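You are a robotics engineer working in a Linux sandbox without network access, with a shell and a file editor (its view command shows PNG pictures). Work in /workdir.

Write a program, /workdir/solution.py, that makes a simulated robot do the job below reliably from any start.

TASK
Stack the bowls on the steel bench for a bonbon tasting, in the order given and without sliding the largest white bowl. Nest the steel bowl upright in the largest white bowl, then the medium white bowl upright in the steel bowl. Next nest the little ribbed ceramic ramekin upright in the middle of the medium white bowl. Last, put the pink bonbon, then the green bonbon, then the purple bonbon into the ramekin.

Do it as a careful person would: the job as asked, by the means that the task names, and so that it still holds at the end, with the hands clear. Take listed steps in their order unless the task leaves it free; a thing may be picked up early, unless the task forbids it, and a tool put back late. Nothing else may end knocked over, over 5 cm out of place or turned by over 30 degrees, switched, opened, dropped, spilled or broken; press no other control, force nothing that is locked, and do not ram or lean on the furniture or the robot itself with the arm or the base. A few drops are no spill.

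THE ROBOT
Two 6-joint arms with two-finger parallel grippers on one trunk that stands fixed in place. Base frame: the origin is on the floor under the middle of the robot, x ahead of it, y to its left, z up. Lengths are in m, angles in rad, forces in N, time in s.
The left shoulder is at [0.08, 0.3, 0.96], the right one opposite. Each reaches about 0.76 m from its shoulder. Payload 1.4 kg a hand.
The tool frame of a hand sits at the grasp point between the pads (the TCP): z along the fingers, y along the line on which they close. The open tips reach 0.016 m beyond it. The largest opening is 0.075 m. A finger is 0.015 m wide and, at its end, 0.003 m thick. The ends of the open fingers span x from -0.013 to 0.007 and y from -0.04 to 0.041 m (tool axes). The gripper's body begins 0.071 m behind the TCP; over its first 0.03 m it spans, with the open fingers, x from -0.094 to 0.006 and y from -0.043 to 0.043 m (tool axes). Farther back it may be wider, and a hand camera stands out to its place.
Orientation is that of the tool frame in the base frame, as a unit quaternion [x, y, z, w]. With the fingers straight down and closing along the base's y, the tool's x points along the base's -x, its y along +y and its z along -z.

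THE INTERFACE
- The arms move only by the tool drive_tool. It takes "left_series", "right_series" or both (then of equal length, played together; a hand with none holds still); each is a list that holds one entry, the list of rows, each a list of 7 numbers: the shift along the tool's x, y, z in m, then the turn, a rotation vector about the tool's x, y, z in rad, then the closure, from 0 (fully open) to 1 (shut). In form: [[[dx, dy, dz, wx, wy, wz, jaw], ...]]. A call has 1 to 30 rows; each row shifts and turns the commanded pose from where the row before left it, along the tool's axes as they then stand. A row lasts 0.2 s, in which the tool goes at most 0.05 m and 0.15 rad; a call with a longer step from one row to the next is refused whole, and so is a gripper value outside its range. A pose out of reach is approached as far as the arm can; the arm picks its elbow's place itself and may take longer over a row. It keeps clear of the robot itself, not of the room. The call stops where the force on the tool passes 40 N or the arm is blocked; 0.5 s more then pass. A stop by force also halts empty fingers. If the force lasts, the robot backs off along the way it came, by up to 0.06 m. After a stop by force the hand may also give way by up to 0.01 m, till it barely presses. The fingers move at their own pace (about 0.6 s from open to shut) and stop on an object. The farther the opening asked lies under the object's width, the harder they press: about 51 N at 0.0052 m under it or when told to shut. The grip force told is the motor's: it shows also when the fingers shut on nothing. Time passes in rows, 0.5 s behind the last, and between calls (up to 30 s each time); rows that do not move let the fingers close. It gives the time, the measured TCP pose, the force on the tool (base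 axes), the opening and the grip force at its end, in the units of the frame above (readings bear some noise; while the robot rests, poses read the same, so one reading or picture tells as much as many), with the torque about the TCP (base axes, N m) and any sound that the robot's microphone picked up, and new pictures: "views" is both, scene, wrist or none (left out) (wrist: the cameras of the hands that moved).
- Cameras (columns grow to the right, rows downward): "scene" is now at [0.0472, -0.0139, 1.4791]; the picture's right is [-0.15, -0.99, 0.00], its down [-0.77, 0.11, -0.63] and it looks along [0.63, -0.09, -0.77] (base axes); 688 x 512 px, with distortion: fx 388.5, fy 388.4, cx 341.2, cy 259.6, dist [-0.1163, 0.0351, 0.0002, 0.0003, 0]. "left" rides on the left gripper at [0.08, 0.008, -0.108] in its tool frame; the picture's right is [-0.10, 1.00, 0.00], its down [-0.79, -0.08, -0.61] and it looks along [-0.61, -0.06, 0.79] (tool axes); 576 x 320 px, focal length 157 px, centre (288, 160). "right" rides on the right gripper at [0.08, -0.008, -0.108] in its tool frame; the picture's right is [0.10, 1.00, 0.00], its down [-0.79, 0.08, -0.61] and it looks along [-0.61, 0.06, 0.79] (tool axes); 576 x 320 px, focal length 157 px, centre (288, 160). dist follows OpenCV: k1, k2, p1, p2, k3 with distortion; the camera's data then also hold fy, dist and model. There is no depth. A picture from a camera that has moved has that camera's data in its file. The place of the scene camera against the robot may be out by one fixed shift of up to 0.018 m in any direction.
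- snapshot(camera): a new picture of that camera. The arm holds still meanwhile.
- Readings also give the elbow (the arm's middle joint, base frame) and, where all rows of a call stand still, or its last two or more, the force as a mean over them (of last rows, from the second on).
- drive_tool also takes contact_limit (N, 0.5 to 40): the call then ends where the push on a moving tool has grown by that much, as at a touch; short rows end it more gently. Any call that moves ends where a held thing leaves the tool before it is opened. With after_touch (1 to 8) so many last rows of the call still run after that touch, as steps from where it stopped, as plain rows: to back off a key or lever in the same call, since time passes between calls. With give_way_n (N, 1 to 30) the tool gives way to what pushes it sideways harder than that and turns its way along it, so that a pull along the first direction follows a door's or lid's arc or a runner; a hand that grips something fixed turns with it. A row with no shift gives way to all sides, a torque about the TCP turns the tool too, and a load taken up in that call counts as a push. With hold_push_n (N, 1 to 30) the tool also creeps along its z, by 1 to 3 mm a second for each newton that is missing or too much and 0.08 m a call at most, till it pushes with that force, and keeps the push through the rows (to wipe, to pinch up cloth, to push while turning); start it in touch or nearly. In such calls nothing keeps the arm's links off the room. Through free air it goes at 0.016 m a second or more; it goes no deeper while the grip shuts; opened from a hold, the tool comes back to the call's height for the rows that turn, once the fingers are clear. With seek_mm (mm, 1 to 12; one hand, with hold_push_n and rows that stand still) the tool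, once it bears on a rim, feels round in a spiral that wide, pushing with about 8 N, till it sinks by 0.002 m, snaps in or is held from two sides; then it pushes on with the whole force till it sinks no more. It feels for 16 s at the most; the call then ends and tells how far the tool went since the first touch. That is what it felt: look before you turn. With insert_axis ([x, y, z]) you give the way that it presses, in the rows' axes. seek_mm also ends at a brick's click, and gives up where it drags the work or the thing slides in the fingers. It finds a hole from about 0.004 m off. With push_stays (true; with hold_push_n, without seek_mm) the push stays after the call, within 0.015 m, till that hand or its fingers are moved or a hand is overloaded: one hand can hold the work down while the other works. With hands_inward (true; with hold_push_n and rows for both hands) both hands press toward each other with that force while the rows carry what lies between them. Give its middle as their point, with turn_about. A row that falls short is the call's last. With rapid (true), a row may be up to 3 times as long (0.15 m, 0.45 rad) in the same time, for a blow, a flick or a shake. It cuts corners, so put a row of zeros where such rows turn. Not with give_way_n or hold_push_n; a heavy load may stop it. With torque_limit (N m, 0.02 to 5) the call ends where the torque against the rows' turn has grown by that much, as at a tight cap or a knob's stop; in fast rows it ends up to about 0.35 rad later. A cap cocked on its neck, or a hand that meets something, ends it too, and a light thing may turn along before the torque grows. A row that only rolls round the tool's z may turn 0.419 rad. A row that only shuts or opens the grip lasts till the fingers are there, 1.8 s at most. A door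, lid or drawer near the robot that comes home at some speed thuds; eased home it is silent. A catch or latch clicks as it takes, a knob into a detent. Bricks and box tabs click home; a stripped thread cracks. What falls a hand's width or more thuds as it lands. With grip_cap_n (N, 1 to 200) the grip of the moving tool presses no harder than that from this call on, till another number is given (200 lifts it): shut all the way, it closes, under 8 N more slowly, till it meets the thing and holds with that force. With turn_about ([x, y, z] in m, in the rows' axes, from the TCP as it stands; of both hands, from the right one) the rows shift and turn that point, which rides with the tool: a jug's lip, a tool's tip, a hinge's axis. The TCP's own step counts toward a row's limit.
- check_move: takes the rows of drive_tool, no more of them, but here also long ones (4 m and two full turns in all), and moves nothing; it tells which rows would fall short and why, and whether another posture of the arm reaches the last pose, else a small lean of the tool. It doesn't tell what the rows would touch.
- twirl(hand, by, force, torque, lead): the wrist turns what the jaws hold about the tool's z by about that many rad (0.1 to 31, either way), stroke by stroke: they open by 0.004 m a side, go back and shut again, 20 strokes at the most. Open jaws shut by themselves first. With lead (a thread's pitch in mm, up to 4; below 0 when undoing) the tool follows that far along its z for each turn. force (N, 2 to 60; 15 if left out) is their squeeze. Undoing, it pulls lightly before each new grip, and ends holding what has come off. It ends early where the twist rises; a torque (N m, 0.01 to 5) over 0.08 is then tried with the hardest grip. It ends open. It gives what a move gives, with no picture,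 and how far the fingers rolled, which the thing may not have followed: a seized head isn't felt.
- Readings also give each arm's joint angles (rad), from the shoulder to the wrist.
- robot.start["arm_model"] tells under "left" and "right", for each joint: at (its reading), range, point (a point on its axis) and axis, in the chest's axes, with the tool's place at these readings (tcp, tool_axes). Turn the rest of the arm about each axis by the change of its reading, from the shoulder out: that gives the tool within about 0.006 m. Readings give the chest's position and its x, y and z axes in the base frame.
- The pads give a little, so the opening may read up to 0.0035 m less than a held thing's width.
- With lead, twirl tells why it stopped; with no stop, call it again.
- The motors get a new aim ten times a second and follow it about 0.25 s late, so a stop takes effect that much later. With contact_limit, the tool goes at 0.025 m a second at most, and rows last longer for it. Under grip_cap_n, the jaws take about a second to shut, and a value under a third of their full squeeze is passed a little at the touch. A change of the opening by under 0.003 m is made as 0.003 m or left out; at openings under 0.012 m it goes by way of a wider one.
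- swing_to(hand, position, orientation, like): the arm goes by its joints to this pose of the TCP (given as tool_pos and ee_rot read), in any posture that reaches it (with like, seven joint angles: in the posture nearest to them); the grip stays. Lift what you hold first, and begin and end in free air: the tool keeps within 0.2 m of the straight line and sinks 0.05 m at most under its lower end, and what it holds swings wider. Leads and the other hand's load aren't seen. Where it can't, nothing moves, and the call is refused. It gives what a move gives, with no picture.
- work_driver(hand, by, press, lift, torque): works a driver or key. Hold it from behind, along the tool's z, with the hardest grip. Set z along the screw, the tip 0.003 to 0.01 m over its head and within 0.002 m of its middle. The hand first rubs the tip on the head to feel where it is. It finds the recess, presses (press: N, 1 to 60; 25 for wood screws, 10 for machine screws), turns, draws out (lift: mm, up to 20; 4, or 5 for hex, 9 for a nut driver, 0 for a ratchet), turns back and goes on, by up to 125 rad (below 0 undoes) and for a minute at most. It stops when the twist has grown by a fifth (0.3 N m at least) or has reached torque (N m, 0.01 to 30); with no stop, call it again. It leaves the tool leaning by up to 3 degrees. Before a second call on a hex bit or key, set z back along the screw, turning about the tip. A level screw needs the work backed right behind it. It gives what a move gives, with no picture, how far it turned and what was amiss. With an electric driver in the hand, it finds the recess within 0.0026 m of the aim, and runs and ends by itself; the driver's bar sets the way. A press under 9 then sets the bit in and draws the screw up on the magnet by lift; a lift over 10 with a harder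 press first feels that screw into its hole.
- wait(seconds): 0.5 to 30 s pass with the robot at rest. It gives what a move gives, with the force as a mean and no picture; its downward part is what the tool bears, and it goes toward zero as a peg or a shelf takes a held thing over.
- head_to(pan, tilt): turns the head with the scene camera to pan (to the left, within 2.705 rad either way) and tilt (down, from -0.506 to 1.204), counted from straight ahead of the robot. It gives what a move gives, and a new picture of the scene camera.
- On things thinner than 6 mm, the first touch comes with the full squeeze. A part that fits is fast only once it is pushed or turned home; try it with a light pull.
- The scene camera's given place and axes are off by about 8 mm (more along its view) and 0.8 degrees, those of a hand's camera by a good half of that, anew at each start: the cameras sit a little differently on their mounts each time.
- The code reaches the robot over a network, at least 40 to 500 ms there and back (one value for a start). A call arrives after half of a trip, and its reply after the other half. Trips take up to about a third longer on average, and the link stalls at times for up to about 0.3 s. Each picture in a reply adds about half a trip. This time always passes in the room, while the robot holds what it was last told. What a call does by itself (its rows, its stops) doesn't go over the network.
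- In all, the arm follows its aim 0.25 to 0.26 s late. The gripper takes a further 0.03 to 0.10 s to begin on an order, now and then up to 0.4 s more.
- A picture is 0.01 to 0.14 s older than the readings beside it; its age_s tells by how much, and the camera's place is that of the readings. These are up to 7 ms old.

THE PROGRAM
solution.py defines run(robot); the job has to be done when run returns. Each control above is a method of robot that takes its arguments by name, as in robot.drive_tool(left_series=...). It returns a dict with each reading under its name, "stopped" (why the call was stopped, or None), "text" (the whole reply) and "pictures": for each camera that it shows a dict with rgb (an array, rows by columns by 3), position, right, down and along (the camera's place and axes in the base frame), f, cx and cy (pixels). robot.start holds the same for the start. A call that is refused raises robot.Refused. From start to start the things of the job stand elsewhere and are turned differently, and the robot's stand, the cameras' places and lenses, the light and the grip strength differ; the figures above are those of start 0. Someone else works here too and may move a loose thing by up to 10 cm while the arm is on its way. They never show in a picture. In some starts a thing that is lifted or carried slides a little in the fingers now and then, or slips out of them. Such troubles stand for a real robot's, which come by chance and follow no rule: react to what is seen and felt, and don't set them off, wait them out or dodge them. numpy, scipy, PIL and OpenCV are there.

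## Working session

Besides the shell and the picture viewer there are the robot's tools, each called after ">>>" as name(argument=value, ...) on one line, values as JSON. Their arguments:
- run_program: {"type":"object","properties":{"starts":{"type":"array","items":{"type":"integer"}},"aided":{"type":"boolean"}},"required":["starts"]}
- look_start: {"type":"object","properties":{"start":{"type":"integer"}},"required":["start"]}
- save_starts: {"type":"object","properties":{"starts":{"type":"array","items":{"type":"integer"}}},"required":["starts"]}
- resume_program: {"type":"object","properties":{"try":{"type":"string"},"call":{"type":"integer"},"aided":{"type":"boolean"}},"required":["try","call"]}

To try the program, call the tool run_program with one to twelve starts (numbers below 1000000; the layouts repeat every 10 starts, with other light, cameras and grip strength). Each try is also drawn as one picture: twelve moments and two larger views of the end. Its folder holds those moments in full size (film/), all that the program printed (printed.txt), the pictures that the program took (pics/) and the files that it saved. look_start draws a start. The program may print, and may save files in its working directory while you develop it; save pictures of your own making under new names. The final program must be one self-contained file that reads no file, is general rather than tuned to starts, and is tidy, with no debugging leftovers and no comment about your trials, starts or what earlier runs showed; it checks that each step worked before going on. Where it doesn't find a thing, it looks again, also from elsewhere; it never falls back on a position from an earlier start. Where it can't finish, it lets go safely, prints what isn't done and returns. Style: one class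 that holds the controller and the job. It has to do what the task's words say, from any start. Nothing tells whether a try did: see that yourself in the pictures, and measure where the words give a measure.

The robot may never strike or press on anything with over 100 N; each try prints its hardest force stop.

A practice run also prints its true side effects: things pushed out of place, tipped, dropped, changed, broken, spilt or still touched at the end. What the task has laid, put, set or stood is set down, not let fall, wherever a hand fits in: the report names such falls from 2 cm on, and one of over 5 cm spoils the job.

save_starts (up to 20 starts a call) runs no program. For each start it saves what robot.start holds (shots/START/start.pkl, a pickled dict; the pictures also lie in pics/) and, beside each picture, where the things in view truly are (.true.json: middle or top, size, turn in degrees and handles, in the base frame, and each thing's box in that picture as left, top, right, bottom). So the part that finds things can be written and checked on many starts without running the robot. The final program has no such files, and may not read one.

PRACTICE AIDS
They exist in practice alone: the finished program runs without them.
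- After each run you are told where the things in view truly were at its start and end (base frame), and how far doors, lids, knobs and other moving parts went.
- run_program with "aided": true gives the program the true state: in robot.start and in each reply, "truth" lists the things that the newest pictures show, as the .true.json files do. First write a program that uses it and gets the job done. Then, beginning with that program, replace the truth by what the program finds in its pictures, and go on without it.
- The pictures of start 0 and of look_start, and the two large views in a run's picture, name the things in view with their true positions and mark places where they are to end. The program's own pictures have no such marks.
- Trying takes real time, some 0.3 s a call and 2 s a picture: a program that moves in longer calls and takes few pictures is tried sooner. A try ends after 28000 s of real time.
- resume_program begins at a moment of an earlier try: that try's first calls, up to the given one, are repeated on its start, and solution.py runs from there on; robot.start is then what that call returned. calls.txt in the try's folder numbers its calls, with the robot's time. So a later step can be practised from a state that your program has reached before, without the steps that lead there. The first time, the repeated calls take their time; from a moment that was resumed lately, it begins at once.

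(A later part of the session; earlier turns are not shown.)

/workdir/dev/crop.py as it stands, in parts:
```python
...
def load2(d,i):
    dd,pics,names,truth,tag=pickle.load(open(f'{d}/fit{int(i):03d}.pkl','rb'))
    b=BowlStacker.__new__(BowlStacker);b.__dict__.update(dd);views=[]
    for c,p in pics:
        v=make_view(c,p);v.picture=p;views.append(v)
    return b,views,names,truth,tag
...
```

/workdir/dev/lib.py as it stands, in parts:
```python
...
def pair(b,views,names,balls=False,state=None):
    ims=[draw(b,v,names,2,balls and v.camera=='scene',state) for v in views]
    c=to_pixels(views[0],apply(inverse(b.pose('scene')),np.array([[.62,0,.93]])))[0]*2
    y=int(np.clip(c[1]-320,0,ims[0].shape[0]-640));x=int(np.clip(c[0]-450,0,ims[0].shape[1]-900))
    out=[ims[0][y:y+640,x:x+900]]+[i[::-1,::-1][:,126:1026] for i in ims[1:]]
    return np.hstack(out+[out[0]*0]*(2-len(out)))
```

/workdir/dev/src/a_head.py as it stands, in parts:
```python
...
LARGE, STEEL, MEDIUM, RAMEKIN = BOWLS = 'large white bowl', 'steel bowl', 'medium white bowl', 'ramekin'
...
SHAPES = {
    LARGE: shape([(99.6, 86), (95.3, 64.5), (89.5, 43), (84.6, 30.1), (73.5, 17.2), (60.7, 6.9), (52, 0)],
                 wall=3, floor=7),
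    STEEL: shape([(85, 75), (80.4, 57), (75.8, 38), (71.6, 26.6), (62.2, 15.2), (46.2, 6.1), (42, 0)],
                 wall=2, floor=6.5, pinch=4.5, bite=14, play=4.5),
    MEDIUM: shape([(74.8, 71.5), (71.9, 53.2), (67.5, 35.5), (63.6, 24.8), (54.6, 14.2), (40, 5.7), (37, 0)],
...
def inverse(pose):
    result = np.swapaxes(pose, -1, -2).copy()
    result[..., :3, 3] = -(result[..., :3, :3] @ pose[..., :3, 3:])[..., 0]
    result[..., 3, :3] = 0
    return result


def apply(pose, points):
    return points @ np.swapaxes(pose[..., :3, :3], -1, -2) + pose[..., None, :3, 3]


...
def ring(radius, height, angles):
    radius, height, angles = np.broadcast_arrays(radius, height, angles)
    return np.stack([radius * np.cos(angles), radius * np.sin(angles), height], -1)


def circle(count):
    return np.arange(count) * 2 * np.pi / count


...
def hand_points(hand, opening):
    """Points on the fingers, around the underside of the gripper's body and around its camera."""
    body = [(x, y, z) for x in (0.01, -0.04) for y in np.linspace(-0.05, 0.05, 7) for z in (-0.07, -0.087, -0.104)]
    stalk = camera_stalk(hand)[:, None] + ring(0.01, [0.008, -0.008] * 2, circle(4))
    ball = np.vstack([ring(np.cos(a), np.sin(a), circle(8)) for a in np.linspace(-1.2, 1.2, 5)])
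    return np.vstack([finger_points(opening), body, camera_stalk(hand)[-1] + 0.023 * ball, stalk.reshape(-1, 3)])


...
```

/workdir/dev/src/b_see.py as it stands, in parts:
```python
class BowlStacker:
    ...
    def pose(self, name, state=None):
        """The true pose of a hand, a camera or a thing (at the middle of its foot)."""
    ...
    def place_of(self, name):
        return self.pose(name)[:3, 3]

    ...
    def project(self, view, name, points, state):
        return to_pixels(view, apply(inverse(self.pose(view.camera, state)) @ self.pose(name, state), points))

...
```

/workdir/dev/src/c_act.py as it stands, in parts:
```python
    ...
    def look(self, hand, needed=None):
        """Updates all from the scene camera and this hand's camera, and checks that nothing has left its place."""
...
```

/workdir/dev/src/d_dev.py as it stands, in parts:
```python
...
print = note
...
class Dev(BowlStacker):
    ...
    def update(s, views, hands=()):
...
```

```bash
cd /workdir/runs; for s in 10 11 12 13 14 15 16 17 18 19; do grep "TRIAL pur" 011_start$s/dev.txt | sed "s/^TRIAL pur l/$s/"; done | awk '{print $4,$12,$13,$14,"s"$1,$2,"h0",$8,"cap",$10,"d",$16,$17,"o",$19,$20,$21,"F",$25,"up",$27,"mv",$29,"yaw",$31,"tilt",$33,$34,($27>5?"OK":"--")}' | sort -k1,1n -k2,2n
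```

```text
16 -5.9 -0.2 2.6 s13 f18 h0 -4 cap 5 d -0.6 2.7 o 23.8 22.5 22.5 F 6.8 up 13 mv 0 yaw 90 tilt 0 0 OK
16 -2.7 0.2 3.6 s16 f6 h0 2 cap 9 d -0.1 0.5 o 26.2 26.0 26.0 F 7.0 up 17 mv 2 yaw 198 tilt 0 1 OK
16 -2.2 -0.5 3.8 s16 f32 h0 -4 cap 9 d -0.0 -0.2 o 26.0 26.0 26.0 F 7.8 up 14 mv -0 yaw 205 tilt 0 0 OK
16 -1.1 0.6 4.6 s15 f21 h0 -4 cap 5 d 3.2 2.1 o 19.0 19.0 19.0 F 0.1 up 0 mv -6 yaw 302 tilt 0 0 --
16 -0.0 -0.2 4.9 s15 f33 h0 2 cap 5 d 0.5 -0.1 o 26.2 26.2 26.2 F 7.0 up 7 mv -3 yaw 329 tilt 0 1 OK
16 1.5 -0.3 5.8 s10 f26 h0 2 cap 5 d 0.0 -1.0 o 25.7 25.7 25.7 F 4.8 up 13 mv 1 yaw 259 tilt 0 1 OK
16 5.1 -0.4 3.1 s16 f46 h0 2 cap 9 d 0.6 3.8 o 19.6 19.6 19.6 F 0.0 up 0 mv -1 yaw 195 tilt 0 0 --
16 5.2 -0.0 3.9 s13 f6 h0 -4 cap 5 d 1.2 0.0 o 20.0 20.0 20.0 F 0.2 up 0 mv -3 yaw 91 tilt 0 0 --
16 8.7 -1.2 6.2 s16 f19 h0 -4 cap 9 d -2.6 -2.4 o 18.7 18.7 18.7 F 0.1 up 0 mv -4 yaw 208 tilt 0 0 --
19 -2.3 -0.2 2.5 s12 f10 h0 -4 cap 9 d -0.1 1.8 o 26.8 26.8 26.8 F 5.6 up 24 mv 2 yaw 194 tilt 0 1 OK
19 -0.7 -0.5 3.2 s13 f41 h0 -4 cap 9 d 2.4 0.7 o 25.0 25.0 18.5 F 0.0 up 0 mv -1 yaw 92 tilt 0 0 --
19 5.8 -0.2 2.7 s12 f21 h0 -4 cap 9 d 2.7 -0.5 o 19.3 19.3 19.3 F 0.0 up 0 mv -3 yaw 181 tilt 0 0 --
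22 -0.3 0.3 3.7 s12 f33 h0 -4 cap 5 d 0.1 2.0 o 24.7 24.7 24.7 F 5.9 up 18 mv 0 yaw 195 tilt 0 0 OK
25 -5.5 0.2 6.0 s18 f33 h0 2 cap 5 d 1.9 5.0 o 19.8 19.8 19.8 F 0.0 up 0 mv 9 yaw 216 tilt 0 0 --
25 4.9 -1.2 2.4 s17 f14 h0 -4 cap 5 d 1.7 0.3 o 19.4 19.4 19.4 F 0.0 up 0 mv -4 yaw 341 tilt 0 0 --
28 -0.3 -0.4 2.7 s17 f38 h0 -4 cap 9 d 3.7 0.2 o 19.1 19.1 19.1 F 0.0 up 0 mv -8 yaw 6 tilt 0 0 --
28 2.9 0.4 2.4 s18 f21 h0 -4 cap 5 d -0.9 0.2 o 23.1 23.1 23.1 F 3.7 up 14 mv -3 yaw 235 tilt 0 0 OK
28 4.8 -0.3 2.5 s17 f26 h0 -4 cap 9 d 0.6 -0.3 o 21.7 21.6 21.6 F 10.8 up 13 mv -1 yaw 2 tilt 0 1 OK
32 -7.7 0.1 4.7 s15 f29 h0 2 cap 5 d -0.1 0.2 o 25.8 25.8 25.8 F 5.9 up 17 mv 0 yaw 18 tilt 0 0 OK
32 -7.3 -0.5 4.5 s15 f17 h0 -4 cap 5 d 0.1 -0.4 o 41.1 41.1 28.2 F 0.1 up 0 mv 0 yaw 351 tilt 0 0 --
32 -6.6 -0.0 3.8 s18 f41 h0 2 cap 9 d -0.9 1.5 o 25.8 25.8 25.8 F 6.0 up 14 mv -1 yaw 246 tilt 0 3 OK
32 -4.1 1.0 3.7 s16 f28 h0 2 cap 9 d 1.3 1.2 o 25.1 25.1 25.1 F 8.5 up 16 mv 1 yaw 266 tilt 0 0 OK
32 -3.3 -0.1 3.0 s13 f37 h0 -4 cap 9 d 4.7 1.5 o 24.3 24.3 24.3 F 8.0 up 16 mv 5 yaw 138 tilt 0 0 OK
32 -2.3 1.0 3.0 s17 f34 h0 -4 cap 5 d 1.9 0.9 o 24.8 24.8 24.8 F 8.3 up 12 mv -0 yaw 37 tilt 0 0 OK
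32 -0.2 -1.0 4.5 s15 f6 h0 2 cap 5 d 1.0 0.2 o 26.5 26.5 26.5 F 5.1 up 17 mv 0 yaw 334 tilt 0 0 OK
32 0.3 -0.1 4.0 s10 f22 h0 2 cap 9 d 1.2 1.1 o 20.8 20.8 19.2 F 0.0 up 0 mv -4 yaw 309 tilt 0 0 --
32 0.7 0.2 3.1 s16 f15 h0 -4 cap 5 d 1.4 -0.3 o 23.5 23.5 23.5 F 5.5 up 12 mv -2 yaw 259 tilt 0 0 OK
32 1.1 1.3 3.9 s12 f41 h0 2 cap 5 d -0.1 -2.6 o 28.1 28.1 28.1 F 4.2 up 19 mv 1 yaw 225 tilt 0 0 OK
32 1.2 -0.4 2.5 s18 f29 h0 -4 cap 9 d 1.8 1.1 o 24.9 24.9 24.9 F 6.4 up 15 mv 0 yaw 246 tilt 0 1 OK
32 1.2 1.2 3.2 s18 f6 h0 -4 cap 5 d 0.8 -0.3 o 19.2 19.2 19.2 F 0.1 up 0 mv -6 yaw 286 tilt 0 0 --
32 4.1 0.2 4.7 s15 f41 h0 -4 cap 9 d -0.1 -0.5 o 18.7 18.7 18.7 F 0.1 up 0 mv -4 yaw 18 tilt 0 0 --
32 4.1 0.5 1.5 s12 f6 h0 -4 cap 5 d 1.2 0.2 o 18.4 18.4 18.4 F 0.0 up 0 mv -6 yaw 237 tilt 0 0 --
32 4.2 -0.7 3.1 s17 f10 h0 2 cap 9 d 1.5 -0.3 o 19.0 19.0 19.0 F 0.0 up 0 mv -3 yaw 27 tilt 0 0 --
32 4.5 -0.3 3.4 s13 f14 h0 2 cap 5 d 1.9 -0.2 o 19.2 19.2 19.2 F 0.0 up 0 mv -3 yaw 144 tilt 0 0 --
32 4.9 -0.5 2.4 s16 f42 h0 -4 cap 9 d 1.9 -0.7 o 20.5 20.5 20.2 F 0.1 up 0 mv -2 yaw 254 tilt 0 0 --
32 5.0 1.6 3.0 s17 f22 h0 -4 cap 5 d 1.5 -0.1 o 19.1 19.1 19.1 F 0.0 up 0 mv -3 yaw 25 tilt 0 0 --
32 5.3 -0.7 2.7 s18 f17 h0 -4 cap 5 d -1.5 0.5 o 18.3 18.3 18.3 F 0.0 up 0 mv -5 yaw 249 tilt 0 0 --
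35 5.8 0.2 1.8 s11 f10 h0 -4 cap 5 d 3.1 0.1 o 19.1 19.1 19.1 F 0.1 up 0 mv -1 yaw 54 tilt 0 0 --
37 -2.9 -0.8 8.1 s11 f26 h0 2 cap 9 d 2.8 -3.4 o 24.1 24.1 24.1 F 7.1 up 7 mv 1 yaw 40 tilt 0 1 OK
37 4.6 0.5 1.6 s11 f14 h0 2 cap 5 d 3.5 -0.1 o 19.1 19.2 19.0 F 0.1 up 0 mv -2 yaw 48 tilt 0 0 --
38 -4.2 -0.8 3.0 s11 f22 h0 2 cap 5 d 1.7 4.1 o 19.0 19.0 19.0 F 0.1 up 0 mv 15 yaw 50 tilt 0 0 --
41 3.6 -0.1 1.3 s11 f34 h0 2 cap 9 d 0.5 0.2 o 25.6 25.6 25.6 F 8.2 up 4 mv -2 yaw 22 tilt 0 0 --
41 5.1 -0.6 3.9 s14 f34 h0 -4 cap 5 d 1.7 0.4 o 19.1 19.1 19.1 F 0.0 up 0 mv -6 yaw 153 tilt 0 0 --
43 -7.6 -1.2 3.6 s14 f26 h0 2 cap 9 d 1.6 0.2 o 18.9 18.9 18.9 F 0.1 up 0 mv 15 yaw 136 tilt 0 0 --
43 4.6 0.9 1.3 s11 f38 h0 -4 cap 5 d 1.9 0.9 o 18.8 19.0 18.8 F 0.1 up 0 mv -5 yaw 21 tilt 0 0 --
43 6.3 0.4 4.0 s14 f38 h0 -4 cap 5 d -0.3 2.0 o 18.2 18.2 18.2 F 0.1 up 0 mv -4 yaw 143 tilt 0 0 --
46 5.7 0.5 2.9 s14 f14 h0 -4 cap 5 d 2.1 0.2 o 19.1 19.1 19.1 F 0.0 up 0 mv -3 yaw 189 tilt 0 0 --
47 0.9 0.4 3.5 s14 f22 h0 2 cap 9 d 2.7 2.6 o 17.0 19.3 19.3 F 0.0 up 0 mv -37 yaw 181 tilt 0 0 --
48 -8.7 -0.2 1.9 s12 f25 h0 2 cap 5 d 1.6 -0.7 o 18.7 18.7 18.7 F 0.0 up 0 mv 9 yaw 221 tilt 0 0 --
48 -8.7 2.7 2.9 s13 f10 h0 -4 cap 9 d 1.2 -0.3 o 38.0 38.0 25.5 F 0.0 up 0 mv 0 yaw 141 tilt 0 0 --
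48 -7.7 0.4 1.3 s11 f30 h0 -4 cap 9 d 1.1 0.1 o 18.1 18.1 18.0 F 0.1 up 0 mv 12 yaw 53 tilt 0 0 --
48 -7.6 1.2 1.9 s18 f37 h0 -4 cap 5 d 1.2 -0.1 o 20.1 20.1 20.1 F 0.0 up 0 mv 7 yaw 257 tilt 0 0 --
48 -7.4 0.3 3.9 s15 f25 h0 -4 cap 5 d 2.4 -0.0 o 18.7 18.7 18.4 F 0.0 up 0 mv 13 yaw 354 tilt 0 0 --
48 -6.6 0.8 2.0 s17 f30 h0 -4 cap 9 d 0.3 0.1 o 41.4 38.6 21.4 F 0.0 up 0 mv 0 yaw 35 tilt 0 0 --
48 -6.3 -0.7 4.2 s14 f30 h0 2 cap 5 d 1.2 -0.3 o 18.2 18.2 18.2 F 0.0 up 0 mv 11 yaw 171 tilt 0 0 --
48 -4.3 -0.6 3.4 s13 f33 h0 2 cap 9 d 1.8 1.1 o 19.2 19.2 19.2 F 0.1 up 0 mv 11 yaw 133 tilt 0 0 --
48 -4.2 0.7 3.2 s15 f37 h0 -4 cap 5 d 1.0 -0.2 o 26.2 26.2 26.2 F 6.6 up 9 mv -0 yaw 14 tilt 0 0 OK
48 -3.7 -0.6 2.0 s18 f25 h0 -4 cap 5 d 1.6 0.8 o 26.7 26.7 26.7 F 3.2 up 8 mv 1 yaw 260 tilt 0 1 OK
48 -3.6 0.8 2.5 s11 f6 h0 2 cap 9 d 0.8 -1.3 o 19.0 19.0 19.0 F 0.1 up 0 mv 21 yaw 84 tilt 0 0 --
48 -3.4 0.4 3.3 s11 f18 h0 2 cap 5 d 1.4 -1.9 o 25.9 25.9 25.9 F 7.7 up 12 mv -1 yaw 75 tilt 0 1 OK
48 -3.1 0.5 1.9 s17 f18 h0 -4 cap 9 d 1.5 -0.1 o 36.0 35.9 20.9 F 0.1 up 0 mv 0 yaw 38 tilt 0 0 --
48 -2.8 0.4 3.0 s10 f7 h0 -4 cap 5 d 0.3 -0.2 o 40.8 40.8 29.7 F 0.0 up 0 mv 0 yaw 291 tilt 0 0 --
48 -1.7 0.3 2.4 s17 f42 h0 -4 cap 9 d 3.5 1.6 o 23.8 23.6 23.6 F 10.5 up 11 mv -2 yaw 44 tilt 0 1 OK
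48 -0.5 -0.2 3.1 s10 f18 h0 2 cap 9 d 0.4 -0.1 o 26.7 26.7 26.7 F 6.2 up 12 mv -1 yaw 304 tilt 0 1 OK
48 1.2 0.6 1.1 s12 f37 h0 -4 cap 9 d 0.8 0.3 o 24.5 24.1 24.1 F 5.8 up 7 mv -5 yaw 224 tilt 0 1 OK
48 1.3 1.6 3.2 s14 f18 h0 -4 cap 5 d 2.2 3.7 o 18.4 18.4 18.4 F 0.0 up 0 mv -5 yaw 186 tilt 0 0 --
48 1.7 -0.0 2.8 s13 f22 h0 -4 cap 5 d 3.0 0.9 o 24.0 19.5 18.5 F 0.0 up 0 mv -3 yaw 136 tilt 0 0 --
48 2.2 0.2 3.0 s14 f6 h0 2 cap 9 d 1.7 1.5 o 19.6 19.6 19.6 F 0.1 up 0 mv -7 yaw 202 tilt 0 0 --
48 2.8 -0.7 2.9 s18 f13 h0 2 cap 9 d 0.6 -0.4 o 20.1 20.1 20.1 F 7.6 up 8 mv -7 yaw 286 tilt 0 1 OK
48 4.3 0.8 2.7 s17 f6 h0 2 cap 9 d 1.4 -0.0 o 21.5 21.7 21.7 F 10.3 up 11 mv -1 yaw 44 tilt 0 0 OK
48 4.7 0.8 5.5 s14 f42 h0 2 cap 9 d 1.1 0.1 o 18.2 18.2 18.2 F 0.0 up 0 mv -7 yaw 155 tilt 0 0 --
48 4.8 1.1 1.2 s11 f42 h0 -4 cap 5 d 0.5 -0.1 o 25.6 25.6 25.6 F 7.8 up 13 mv 1 yaw 22 tilt 0 0 OK
50 1.5 -0.2 4.6 s14 f10 h0 2 cap 9 d 1.5 1.7 o 20.7 18.6 18.6 F 0.0 up 0 mv -5 yaw 184 tilt 0 0 --
```

```bash
cd /workdir/dev; python held.py 010 4 5 8 0 | cut -c1-330; ls ../runs/010_start5 | grep -v "^fit"; cat crop.py t_survey.py | head -60
```

```text
4 ste r o4.1 | [39 -72 36] 1° o4.1 | [35 -67 43] 3° o3.7 | [37 -68 44] 1° o3.7 | [36 -67 43] 1° o3.7
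4 med l o4.1 | [40 -64 19] 4° o3.7 | [43 -67 23] 7° o2.2 | [45 -68 22] 5° o2.2 | [45 -67 22] 3° o2.2
4 ram l o6.3 | [17 41 6] 1° o6.3 | [15 37 10] 0° o6.3 | [14 34 11] 1° o6.3 | [14 35 10] 1° o6.3
4 ram r o6.7 | [17 -36 11] 1° o6.7 | [17 -36  9] 9° o6.7 | [16 -36 10] 11° o6.7 | [16 -36  9] 4° o6.7
4 r o40.3
4 r o40.7
4 r o42.9
4 r o41.4
4 r o39.6
4 pin r o33.7 | [0 -2 5] 1° o28.1 | [-2 -1 6] 8° o28.1 | [-3 2 7] 6° o28.1 | [-1 -1 5] 4° o28.1
4 gre r o27.8 | [0 4 2] 1° o27.8 STOP@423 z1.013 o11.1 F0.0 t6
4 gre r o25.2 | [1 4 2] 104° o25.2 | [2 4 -2] 103° o25.2 | [2 1 -1] 101° o25.2 | [2 0 -1] 101° o25.2
4 pur r o27.4 | [0 4 2] 0° o27.4 STOP@491 z1.005 o15.2 F0.0 t5
5 r o3.9 STOP@37 z1.002 o0.0 F45.1 t2
5 ste r o2.6 | [28 -76 23] 1° o2.6 | [24 -70 29] 1° o2.6 | [22 -71 29] 1° o2.6 | [21 -70 29] 1° o2.6
5 med l o4.1 | [54 64 28] 3° o4.1 STOP@108 z1.109 o0.0 F44.8 t6
5 med r o3.6 | [26 -59 21] 3° o3.4 STOP@131 z1.081 o0.0 F44.9 t5
5 ram l o6.5 | [28 41 24] 1° o6.5 | [34 43 22] 9° o6.3 | [32 41 23] 7° o6.3 | [32 42 23] 4° o6.3
5 ste r o6.8 | [41 68 44] 8° o6.0 | [50 61 51] 9° o6.5 | [55 35 62] 20° o6.5 | [59 39 64] 10° o6.3 | [59 45 60] 8° o5.8 | [65 46 57] 3° o5.1 | [64 44 57] 2° o5.1 STOP@277 z1.147 o0.0 F45.6 t93
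8 ste r o4.2 | [34 -72 26] 1° o4.2 STOP@28 z1.080 o0.0 F42.7 t9
8 med l o3.2 | [54 66 27] 4° o3.0 | [63 67 26] 2° o2.2 | [62 64 27] 0° o2.2 | [61 64 28] 1° o2.2
8 ram l o5.6 | [26 42 23] 1° o5.6 | [27 46 22] 3° o5.4 | [28 47 21] 2° o5.2 | [28 46 22] 2° o5.2
8 ram r o7.0 | [10 -32  8] 1° o7.0 | [11 -33  9] 1° o6.8 | [ 9 -33  9] 4° o6.8 | [ 8 -34  8] 5° o6.8
8 pin r o35.6 | [-1 3 13] 0° o28.4 | [-8 7 7] 12° o28.4 | [-7 6 8] 11° o28.4 STOP@202 z0.954 o11.6 F0.0 t28 STOP@203 z0.954 o0.0 F0.0 t29
8 gre l o24.4 | [7 0 7] 0° o24.4 STOP@228 z0.956 o0.0 F23.6 t9
0 ste r o2.5 | [30 -73 41] 1° o2.5 | [31 -74 44] 1° o2.5 | [30 -73 46] 1° o2.5 | [32 -74 43] 2° o2.5
0 med l o3.4 | [43 60 28] 3° o3.4 | [44 59 29] 1° o3.4 | [44 59 30] 0° o3.4 | [44 60 29] 1° o3.4
0 ram l o6.2 | [19 41 20] 0° o6.2 | [18 39 22] 3° o6.2 | [18 38 26] 4° o5.9 | [18 39 24] 2° o5.9
0 r o42.2
0 pin r o27.0 | [1 2 8] 2° o26.7 | [6 2 8] 2° o26.4 | [6 2 8] 1° o26.4
0 gre l o23.6 | [5 -1 2] 1° o23.6 | [4 -1 2] 1° o23.6 | [5 -2 2] 1° o23.6 | [5 -1 2] 1° o23.6
0 gre r o27.3 | [6 -1 6] 2° o27.0 | [-1 0 5] 12° o27.0 | [1 -1 5] 10° o27.0 | [1 -2 3] 7° o27.0
0 pur r o24.2 | [7 -3 8] 1° o24.2 | [5 1 5] 9° o24.2 | [5 0 4] 9° o23.9 | [5 0 5] 13° o23.9
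calls.txt
film
film.png
log.pkl
pics
printed.txt
solution.py
from lib import *
# crop.py RUNDIR-substring FIT...  : magnified crops round the stack
def load2(d,i):
    dd,pics,names,truth,tag=pickle.load(open(f'{d}/fit{int(i):03d}.pkl','rb'))
    b=BowlStacker.__new__(BowlStacker);b.__dict__.update(dd);views=[]
    for c,p in pics:
        v=make_view(c,p);v.picture=p;views.append(v)
    return b,views,names,truth,tag
if __name__=='__main__':
  rows=[]
  for a in sys.argv[1:]:
    d,i=a.split(':');d=glob.glob(f'/workdir/runs/*{d}')[0]
    b,views,names,truth,tag=load2(d,i)
    row=[]
    for v in views:
        k=6 if v.camera=='scene' else 3
        im=draw(b,v,[n for n in names if n in b.frames and n in BONBONS],k)
        c=b.project(v,LARGE,np.array([[0,0,.05]]),b.state)[0]*k
        im=cv2.copyMakeBorder(im,400,400,400,400,0);x,y=(np.clip(c,0,v.size*k)+400).astype(int)
        im=im[y-180:y+180,x-210:x+210]
        row.append(im if v.camera=='scene' else im[::-1,::-1])
    rows+=row
  rows+=[rows[0]*0]*(-len(rows)%4)
  cv2.imwrite('/tmp/a.png',np.vstack([np.hstack(rows[i:i+4]) for i in range(0,len(rows),4)]))
from lib import *
def tname(o):
    n=o['name']
    if n=='mixing bowl': return LARGE if o['size'][0]>.19 else STEEL
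    if o['centre'][0]>.77 and 'bonbon' in n: return None
    return {'weighing bowl':MEDIUM,'ramekin':RAMEKIN,'heart bonbon':PINK,'pointed bonbon':GREEN,'domed bonbon':PURPLE}.get(n)
if __name__=='__main__':
  for i in range(int(sys.argv[1]),int(sys.argv[2])):
    s=pickle.load(open(f'../shots/{i}/start.pkl','rb'));T={tname(o):o for o in json.load(open(glob.glob(f'../shots/{i}/pics/*scene*.true.json')[0]))['things']}
    b=BowlStacker(SimpleNamespace(start=s));t=time.time();v=make_view('scene',s['pictures']['scene'])
    b.find_missing([v]);V=b.update([v])
    off=b.place_of(LARGE)[:2]-T[LARGE]['centre'][:2] if LARGE in b.frames else 0
    out=f'{i:2d} {time.time()-t:.1f}s g{v.grain:.2f} st{len(b.strays)}'
    for n in SHAPES:
        out+=f' | {n[:3]} '+(('%3.0f %3.0f'%tuple((b.place_of(n)[:2]-T[n]['centre'][:2]-off*(n!=LARGE))*1e3) if n in T else '  ?   ?')+' %.2f'%V[n].support if n in b.frames else ' -- missing ' if n in T else ' -- (hidden)')
    print(out)
```

```bash
cd /workdir/runs; grep -v "    move\|    jaws\|let go" 010_start1/printed.txt | cut -c1-210 | awk '/TAKE (left|right) green/{f=1} f' | head -70
```

```text
[203   309s] TAKE left green bonbon pitch 48
[208   318s]   fit40 lar 90/46 ste 60/- med 84/47 ram 65/- pin 100/- gre 100/100 pur 100/100 | gre err [-2.7 -2.1 -0.3] tilt 0/0 rel [-121.0  201.0  -31.0] lar [687.0 -60.0]
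[211   322s]   fit41 lar 85/73 ste 51/- med 86/- ram 61/- pin 100/- gre 100/100 pur 100/100 | gre err [-3.0 -2.3 -0.3] tilt 0/0 rel [-121.0  201.0  -31.0] lar [687.0 -60.0]
[217   328s]   fit42 lar 83/- ste 57/- med 84/- ram 68/- pin 100/- gre -/100 pur 0x/100 | gre err [-2.8 -2.6 -0.3] tilt 0/0 rel [-121.0  201.0  -31.0] lar [687.0 -60.0]
[223   335s]   fit43 lar 85/- ste 56/- med 82/- ram 65/- pin 100/- gre -/100 pur 100/100 | gre err [-2.6 -2.8 -0.3] tilt 0/0 rel [-121.0  201.0  -31.0] lar [687.0 -60.0]
[229   341s]   fit44 lar 85/- ste 64/- med 85/- ram 68/- pin 100/- gre 0x/100 pur 100/100 | gre err [-2.5 -3.1 -0.4] tilt 0/0 rel [-121.0  201.0  -31.0] lar [687.0 -60.0]
[234   349s]   fit45 lar 85/91 ste 79/- med 87/- ram 61/- pin 100/- gre 0x/100 pur 100/100 | gre err [-3.0 -3.2  0.9] tilt 2/2 rel [-124.0  196.0   -2.0] lar [687.0 -60.0]
[234   349s] LAY left green bonbon [570.0  60.0 900.0]
[234   349s]   release cost 0.2 at [0.0 0.0 0.0] tilt 0
[237   353s]   fit46 lar 87/74 ste 80/- med 87/- ram 74/- pin 100/- gre 0x/100 pur -/100 | gre err [-0.5 -4.5  0.4] tilt 0/1 rel [-119.0  108.0   -5.0] lar [687.0 -60.0]
[237   353s]   release cost 0.2 at [0.0 0.0 0.0] tilt 0
[242   358s]   fit47 lar 87/79 ste 76/- med 85/- ram 71/- pin 100/- gre 0x/100 pur -/100 | gre err [-0.7 -4.3  0.6] tilt 0/0 rel [-117.0  108.0   -3.0] lar [687.0 -60.0]
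[242   358s]   release cost 0.2 at [0.0 0.0 0.0] tilt 0
[247   364s]   fit48 lar 89/74 ste 73/- med 85/- ram 71/- pin 100/- gre 0x/100 pur -/100 | gre err [-0.8 -4.7 -0.1] tilt 0/0 rel [-117.0  110.0  -17.0] lar [687.0 -60.0]
[254   374s]   fit49 lar 86/58 ste 82/12x med 85/64 ram 74/- pin 100/- gre 100/100 | gre err [-1.7 -3.9 -0.5] tilt 0/0 rel [-118.0  110.0  -31.0] lar [687.0 -60.0]
[256   387s] TAKE right green bonbon pitch 48
[261   399s]   fit50 lar -/61 ste -/11x med -/56 gre 100/100 pur 100/100 | gre err [-2.7 -2.7 -0.4] tilt 0/0 rel [-118.0  110.0  -31.0] lar [687.0 -60.0]
[265   404s]   fit51 lar 50/75 gre -/100 pur 100/100 | gre err [-3.0 -2.4 -0.5] tilt 0/0 rel [-118.0  110.0  -31.0] lar [687.0 -60.0]
[271   411s]   fit52 lar 63/69 ste 82/- med 92/- gre -/100 pur 100/0x | gre err [-3.2 -2.0 -0.5] tilt 0/0 rel [-118.0  110.0  -31.0] lar [687.0 -60.0]
[276   418s]   fit53 lar 55/81 gre -/100 pur 100/0x | gre err [-2.8 -1.2  1.1] tilt 0/0 rel [-117.0  108.0    5.0] lar [687.0 -60.0]
[276   418s] LAY right green bonbon ramekin
[276   418s]   release cost 21.7 at [12.0 -9.0 25.7] tilt 14
[279   423s]   fit54 lar 96/50 ste 74/68 med 83/71 ram 70/- pin 100/- gre -/100 pur 100/- | gre err [ 6.1 -2.3  0.1] tilt 17/17 rel [  0.0 -10.0  73.0] lar [687.0 -60.0]
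[279   423s]   release cost 21.5 at [12.0 -9.0 25.3] tilt 14
[283   427s]   fit55 lar 95/62 ste 65/- med 82/- ram 68/- pin 100/- gre -/100 pur 100/- | gre err [ 6.3 -2.0 -0.9] tilt 16/16 rel [ 1.0 -9.0 62.0] lar [687.0 -60.0]
[283   427s]   release cost 22.5 at [  9.0 -12.0  27.8] tilt 14
[289   434s]   fit56 lar 94/80 ste 75/- med 92/- ram 65/- pur 100/100 | gre err [ 2.1  0.4 -1.2] tilt 14/14 rel [ -3.0 -10.0  41.0] lar [687.0 -60.0]
[297   446s]   fit57 lar 95/86 ste 81/55 med 81/84 ram 71/74 pin 100/100 gre 0x/- GONE pur 100/-
Not seen where expected: green bonbon.
[297   446s] GO ON
[300   456s]   fit58 lar 83 ste 77 med 80 ram 77 pin 100 pur 100
[303   460s]   fit59 lar 90 ste 77 med 83 ram 58 pin 100 pur 100
[306   464s]   fit60 lar 90 ste 83 med 89 ram 65 pin 100 pur 100
[311   474s]   fit61 lar 85/66 ste 82/62 med 85/56 ram 74/36x pin 100/- pur 100/100
[311   474s]   fit62 lar 85/66 ste 83/62 med 85/56 ram 74/36x pin 100/- gre 0x/100 pur 100/100 | gre err [-194.5 -542.6  -27.5] tilt 0/108 rel [-18.0 -12.0  -4.0] lar [687.0 -60.0]
[312   482s] TAKE right green bonbon pitch 48
[316   490s]   fit63 lar 91/89 ste 79/- med 87/- ram 81/- pin 100/- gre 0x/0x GONE pur 100/100
Not seen where expected: green bonbon.
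[316   490s] GO ON
[319   500s]   fit64 lar 85 ste 82 med 87 ram 77 pin 100 pur 100
[322   504s]   fit65 lar 91 ste 81 med 81 ram 68 pin 100 pur 100
[325   508s]   fit66 lar 91 ste 79 med 85 ram 81 pin 100 pur 100
[330   518s]   fit67 lar 88/68 ste 84/70 med 85/70 ram 81/36x pin 100/- pur 100/100
[334   531s]   fit68 lar 85/90 ste 83/38x med 87/45x ram 81/77 pin 100/- pur 100/100
[335   537s] TAKE left purple bonbon pitch 48
[340   547s]   fit69 lar 89/90 ste 86/- med 85/- ram 74/- pin 100/- pur 100/100 | pur err [-3.6 -1.5  0.2] tilt 0/0 rel [-60.0 192.0 -34.0] lar [687.0 -60.0]
[344   552s]   fit70 lar 89/88 ste 88/- med 87/- ram 81/- pin 100/- pur 100/100 | pur err [-3.9 -1.2  0.2] tilt 0/0 rel [-60.0 192.0 -34.0] lar [687.0 -60.0]
[350   558s]   fit71 lar 89/89 ste 86/- med 89/- ram 77/- pin 100/- pur 0x/100 | pur err [-3.6 -1.0  0.2] tilt 0/0 rel [-60.0 192.0 -34.0] lar [687.0 -60.0]
   !! 352 drive_tool stopped in row 3 (left hand): the held thing left the tool; the commanded pose is now the measured one {}
The left arm stopped: stopped in row 3 (left hand): the held thing left the tool; the commanded pose is now the measured one
[353   566s] GO ON
[359   581s]   fit72 lar 88 ste 84 med 87 ram 81 pin 100
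[359   581s]   fit73 lar 88 ste 84 med 87 ram 77 pin 100 pur 100 | pur err [-4.7 -2.0  0.1] tilt 0/0 rel [-62.0 197.0 -34.0] lar [687.0 -60.0]
[359   581s] TAKE left purple bonbon pitch 48
[364   595s]   fit74 lar 83/86 ste 88/- med 87/- ram 81/- pin 100/- pur 100/100 | pur err [-4.3 -2.5  0.2] tilt 0/0 rel [-62.0 197.0 -34.0] lar [687.0 -60.0]
[368   600s]   fit75 lar 89/77 ste 86/- med 93/- ram 77/- pin 100/- pur 100/100 | pur err [-4.9 -1.9  0.2] tilt 0/0 rel [-62.0 197.0 -34.0] lar [687.0 -60.0]
[374   607s]   fit76 lar 87/83 ste 88/- med 87/- ram 81/- pin 100/- pur 0x/100 | pur err [-5.0 -1.4  0.2] tilt 0/0 rel [-62.0 197.0 -34.0] lar [687.0 -60.0]
[380   613s]   fit77 lar 88/83 ste 83/- med 87/- ram 77/- pin 100/- pur 0x/100 | pur err [-5.1 -0.7  0.2] tilt 0/0 rel [-62.0 197.0 -34.0] lar [687.0 -60.0]
[386   620s]   fit78 lar 90/88 ste 83/- med 87/- ram 81/- pin 100/- pur 0x/100 | pur err [-5.2 -0.3  0.3] tilt 0/0 rel [-62.0 197.0 -34.0] lar [687.0 -60.0]
   !! 388 drive_tool stopped in row 4 (left hand): the held thing left the tool; the commanded pose is now the measured one {}
The left arm stopped: stopped in row 4 (left hand): the held thing left the tool; the commanded pose is now the measured one
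[389   628s] GO ON
[395   641s]   fit79 lar 89 ste 88 med 89 ram 77 pin 100
[395   641s]   fit80 lar 89 ste 88 med 89 ram 77 pin 100 pur 100 | pur err [-4.0 -2.2  0.1] tilt 0/0 rel [-76.0 196.0 -34.0] lar [687.0 -60.0]
[395   641s] TAKE left purple bonbon pitch 48
[400   655s]   fit81 lar 85/83 ste 83/- med 89/- ram 74/- pin 100/- pur 100/100 | pur err [-3.9 -0.9  0.0] tilt 0/0 rel [-76.0 196.0 -34.0] lar [687.0 -60.0]
[404   659s]   fit82 lar 88/78 ste 88/- med 89/- ram 81/- pin 100/- pur 100/100 | pur err [-4.8 -0.8 -0.0] tilt 0/0 rel [-76.0 196.0 -34.0] lar [687.0 -60.0]
[410   666s]   fit83 lar 87/69 ste 83/- med 85/- ram 81/- pin 100/- pur 0x/100 | pur err [-4.9 -0.8  0.0] tilt 0/0 rel [-76.0 196.0 -34.0] lar [687.0 -60.0]
   !! 412 drive_tool stopped in row 3 (left hand): the held thing left the tool; the commanded pose is now the measured one {}
The left arm stopped: stopped in row 3 (left hand): the held thing left the tool; the commanded pose is now the measured one
```

```bash
cd /workdir/runs; grep -v "    move\|    jaws\|let go" 010_start0/printed.txt | cut -c1-210 | grep -o "^\[.*\] *fit[0-9]*\|TAKE.*\|LAY.*\|lar \[.*" | paste -sd' ' | sed 's/TAKE/\nTAKE/g; s/LAY/\nLAY/g; s/\[ *[0-9]* *[0-9]*s\] *//g; s/lar //g' | cut -c1-250
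```

```text
fit0 fit1 fit2 
TAKE right steel bowl pitch 46 fit3 [581.0 -38.0] fit4 [581.0 -38.0] fit5 [581.0 -38.0] fit6 [581.0 -38.0] 
LAY right steel bowl large white bowl fit7 [581.0 -38.0] fit8 [581.0 -38.0] fit9 [581.0 -38.0] fit10 [581.0 -38.0] fit11 [581.0 -38.0] 
TAKE left medium white bowl pitch 60 fit12 [581.0 -38.0] fit13 [581.0 -38.0] fit14 [581.0 -38.0] fit15 [581.0 -38.0] fit16 [581.0 -38.0] 
LAY left medium white bowl steel bowl fit17 [581.0 -38.0] fit18 [581.0 -38.0] fit19 [581.0 -38.0] fit20 [581.0 -38.0] 
TAKE left ramekin pitch 48 fit21 [581.0 -38.0] fit22 [581.0 -38.0] fit23 [581.0 -38.0] fit24 [581.0 -38.0] 
LAY left ramekin medium white bowl fit25 [581.0 -38.0] fit26 [581.0 -38.0] fit27 [581.0 -38.0] fit28 [581.0 -38.0] 
TAKE right pink bonbon pitch 44 fit29 [581.0 -38.0] fit30 [581.0 -38.0] fit31 [581.0 -38.0] fit32 [581.0 -38.0] fit33 [581.0 -38.0] fit34 [581.0 -38.0] 
TAKE right pink bonbon pitch 48 fit35 [581.0 -38.0] fit36 [581.0 -38.0] fit37 [581.0 -38.0] fit38 [581.0 -38.0] fit39 [581.0 -38.0] fit40 [581.0 -38.0] 
LAY right pink bonbon ramekin fit41 [581.0 -38.0] fit42 [581.0 -38.0] fit43 [581.0 -38.0] fit44 [581.0 -38.0] 
TAKE left green bonbon pitch 48 fit45 [581.0 -38.0] fit46 [581.0 -38.0] fit47 [581.0 -38.0] fit48 [581.0 -38.0] fit49 [581.0 -38.0] 
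LAY left green bonbon [510.0  80.0 900.0] fit50 [581.0 -38.0] fit51 [581.0 -38.0] fit52 [581.0 -38.0] fit53 [581.0 -38.0] 
TAKE right green bonbon pitch 44 fit54 [581.0 -38.0] fit55 [581.0 -38.0] fit56 [582.0 -39.0] fit57 [584.0 -42.0] fit58 [584.0 -42.0] fit59 [586.0 -45.0] 
LAY right green bonbon ramekin fit60 [586.0 -45.0] fit61 [586.0 -45.0] fit62 [586.0 -45.0] fit63 [586.0 -45.0] 
TAKE right purple bonbon pitch 48 fit64 [586.0 -45.0] fit65 [586.0 -45.0] fit66 [586.0 -45.0] fit67 [586.0 -45.0] 
LAY right purple bonbon ramekin fit68 [586.0 -45.0] fit69 [586.0 -45.0] fit70 [586.0 -45.0] fit71 [586.0 -45.0] fit72 [586.0 -45.0]
```

```bash
cd /workdir/dev; cat > look.py <<'E'
from crop import *
# look.py RUN:FIT[n] ... scene crop + hand view, as the program had them (n: no marks)
rows=[]
for a in sys.argv[1:]:
    d,i=a.split(':');d=glob.glob(f'/workdir/runs/*{d}')[0]
    b,views,names,truth,tag=load2(d,i.rstrip('npb'))
    if 'p' not in i and 'n' not in i: b.update(views)
    im=pair(b,views,[] if 'n' in i else [n for n in names if n in b.frames],'b' in i)
    im=(255*(im/255)**.7).astype(np.uint8);cv2.putText(im,a,(3,24),0,.8,(0,255,255),2);rows.append(cv2.resize(im,None,fx=.7,fy=.7,interpolation=cv2.INTER_AREA))
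cv2.imwrite('/tmp/a.png',np.vstack(rows))
E
python look.py 010_start0:57n 010_start1:62
```

```text
(no output)
```

View /tmp/a.png

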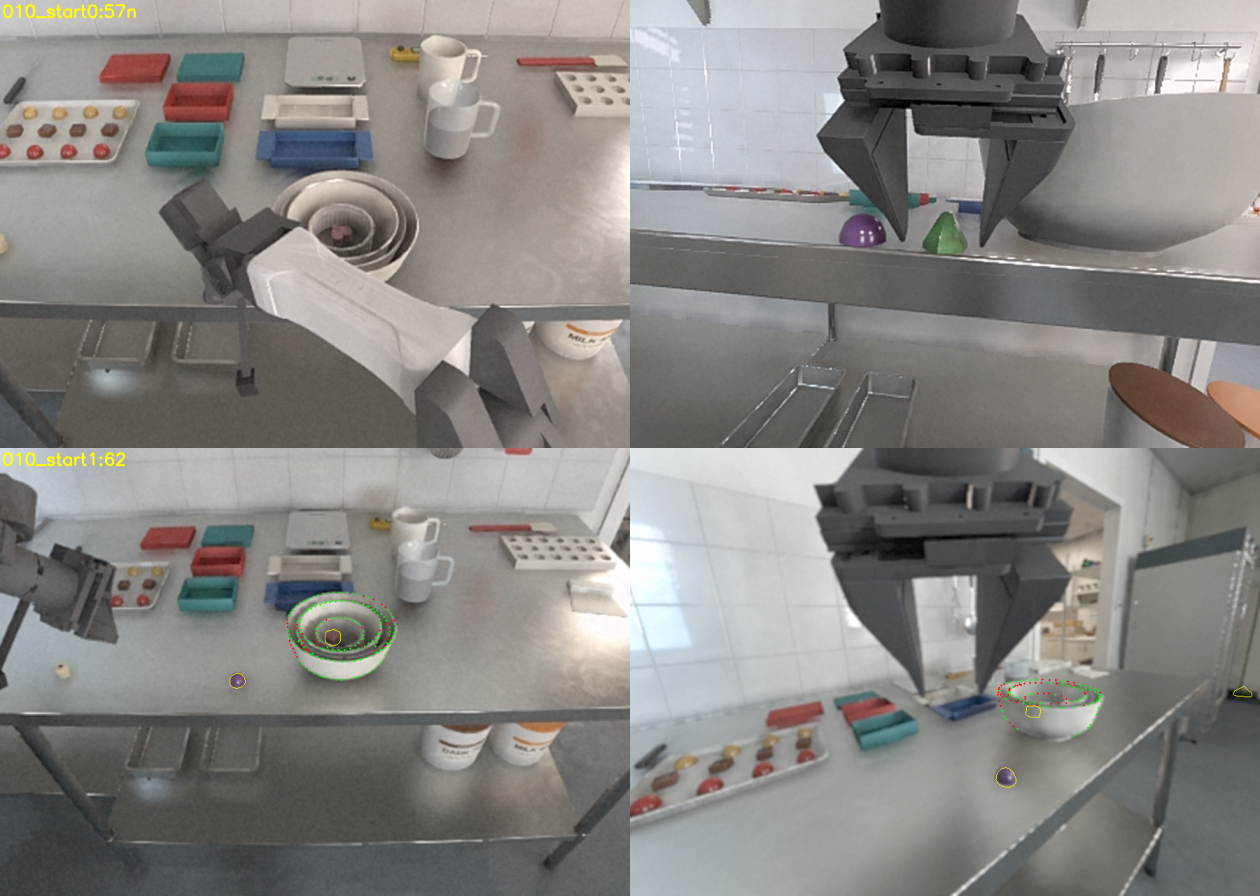

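```bash
cd /workdir/dev; cat > /tmp/t.py <<'E'
import sys;sys.path.insert(0,'/workdir/dev')
from crop import *
ims=[]
for i in (55,56,57,58,59):
    b,views,names,truth,tag=load2('/workdir/runs/010_start0',i);b.update(views)
    h='right';P=b.pose(h);pts=hand_points(h,b.arms[h].opening);W=apply(P,pts)-b.place_of(LARGE)
    pr=SHAPES[LARGE].profile[::-1];r=np.hypot(W[:,0],W[:,1]);d=np.where(W[:,2]<.086,r-np.interp(W[:,2],pr[:,1],pr[:,0]),np.hypot(np.maximum(r-.0996,0),W[:,2]-.086))
    k=d.argmin();print(i,d[k]*1e3,pts[k]*1e3,W[k]*1e3,'q',b.arms[h].q,'head',np.degrees(np.arctan2(P[1,2],P[0,2])))
    rim=apply(inverse(P)@b.pose(LARGE),ring(.0996,.086,circle(180)));m=(rim[:,2]<-.02)&(np.abs(rim[:,1])<.07);print((rim[m][::3]*1e3).round().astype(int).tolist())
    if i==57:
        v=views[1];im=cv2.resize(v.picture['rgb'][...,::-1].copy(),None,fx=3,fy=3,interpolation=cv2.INTER_CUBIC);im=(255*(im/255)**.6).astype(np.uint8)
        for p in b.project(v,h,pts[:-84],b.state): cv2.circle(im,tuple(np.rint(np.clip((p+.5)*3,-1e4,1e4)).astype(int).tolist()),2,(0,255,255),-1)
        cv2.imwrite('/tmp/a.png',im[::-1,::-1][:700,350:1400])
E
python /tmp/t.py
```

```text
55 12.564065614117615 [-36.68 -30.74 -26.  ] [-71.13  86.3   88.85] q [0.8  0.94 0.69 0.92 2.1  0.73] head 0.01893494723558622
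[[-38, -43, -21], [-33, -50, -26], [-28, -58, -30], [-24, -67, -34]]
56 12.884095301984829 [-51.64 -34.91 -48.  ] [-69.81  87.78  88.87] q [0.8  0.95 0.78 0.8  2.09 0.72] head 1.3603980033806953
[[-75, -29, -21], [-68, -33, -28], [-62, -38, -34], [-56, -44, -40], [-50, -51, -46], [-45, -59, -51], [-41, -67, -55]]
57 12.923086024308777 [-51.64 -34.91 -48.  ] [-70.65  87.45  85.49] q [0.79 0.95 0.8  0.8  2.1  0.72] head 0.7048661198741958
[[-81, -28, -21], [-74, -31, -27], [-67, -36, -34], [-61, -42, -40], [-55, -48, -46], [-50, -56, -51], [-45, -64, -55]]
58 13.403605131872123 [-51.64 -35.06 -48.  ] [-70.96  87.71  85.07] q [0.79 0.95 0.8  0.79 2.1  0.72] head 0.5725517872643551
[[-81, -28, -21], [-74, -32, -27], [-67, -36, -34], [-61, -42, -40], [-55, -49, -46], [-50, -56, -51], [-45, -64, -55]]
59 8.170824502730838 [-43.48 -21.25 -36.  ] [-62.74  86.73  89.36] q [0.77 0.97 0.67 0.93 2.11 0.74] head -3.456207755410743
[[-55, -18, -21], [-49, -23, -27], [-42, -29, -32], [-37, -36, -37], [-32, -44, -42], [-27, -53, -46], [-23, -62, -49]]
```

View /tmp/a.png

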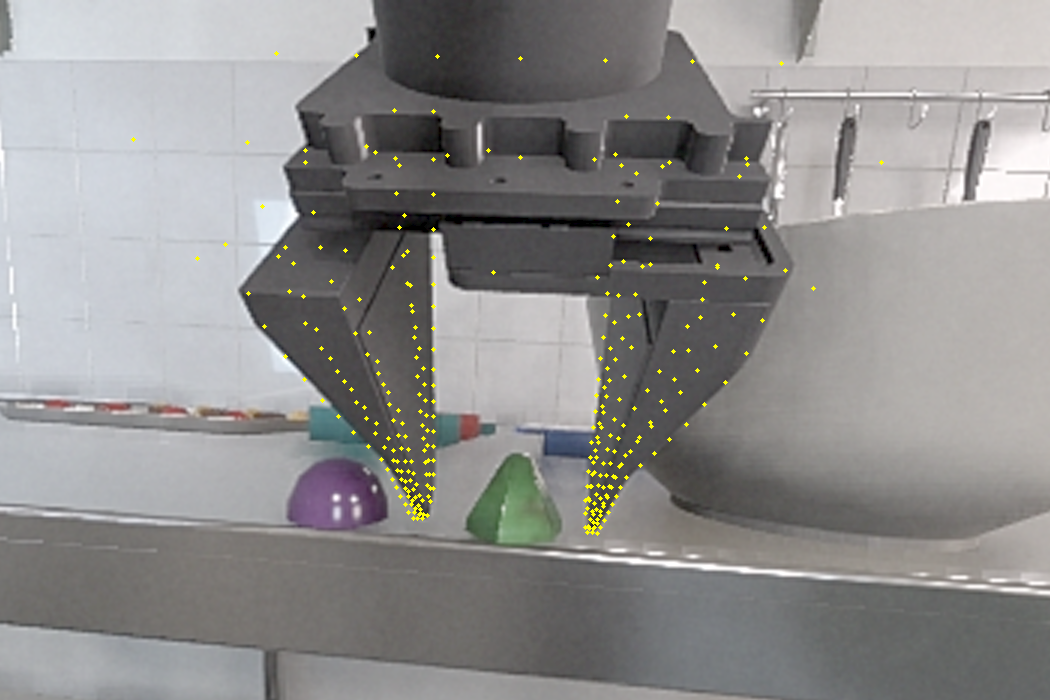

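```bash
cd /workdir/dev; cat > /tmp/t.py <<'E'
import sys;sys.path.insert(0,'/workdir/dev')
from crop import *
ims=[]
for r,i,h in (('010_start1',62,'left'),('010_start1',68,'right'),('010_start0',2,'right'),('010_start0',13,'left')):
    b,views,names,truth,tag=load2('/workdir/runs/'+r,i);b.update(views)
    v=views[0];k=6;im=cv2.resize(v.picture['rgb'][...,::-1].copy(),None,fx=k,fy=k,interpolation=cv2.INTER_CUBIC);im=(255*(im/255)**.5).astype(np.uint8);raw=im.copy()
    for p in b.project(v,h,hand_points(h,b.arms[h].opening)[:-84],b.state): cv2.circle(im,tuple(np.rint(np.clip((p+.5)*k,-1e4,1e4)).astype(int).tolist()),1,(0,255,255),-1)
    x,y=(b.project(v,h,np.array([[-.03,0,-.045]]),b.state)[0]*k+400).astype(int)
    ims.append(np.vstack([cv2.copyMakeBorder(a,400,400,400,400,0)[y-230:y+230,x-220:x+220] for a in (raw,im)]))
cv2.imwrite('/tmp/a.png',np.hstack(ims))
E
python /tmp/t.py
```

```text
(no output)
```

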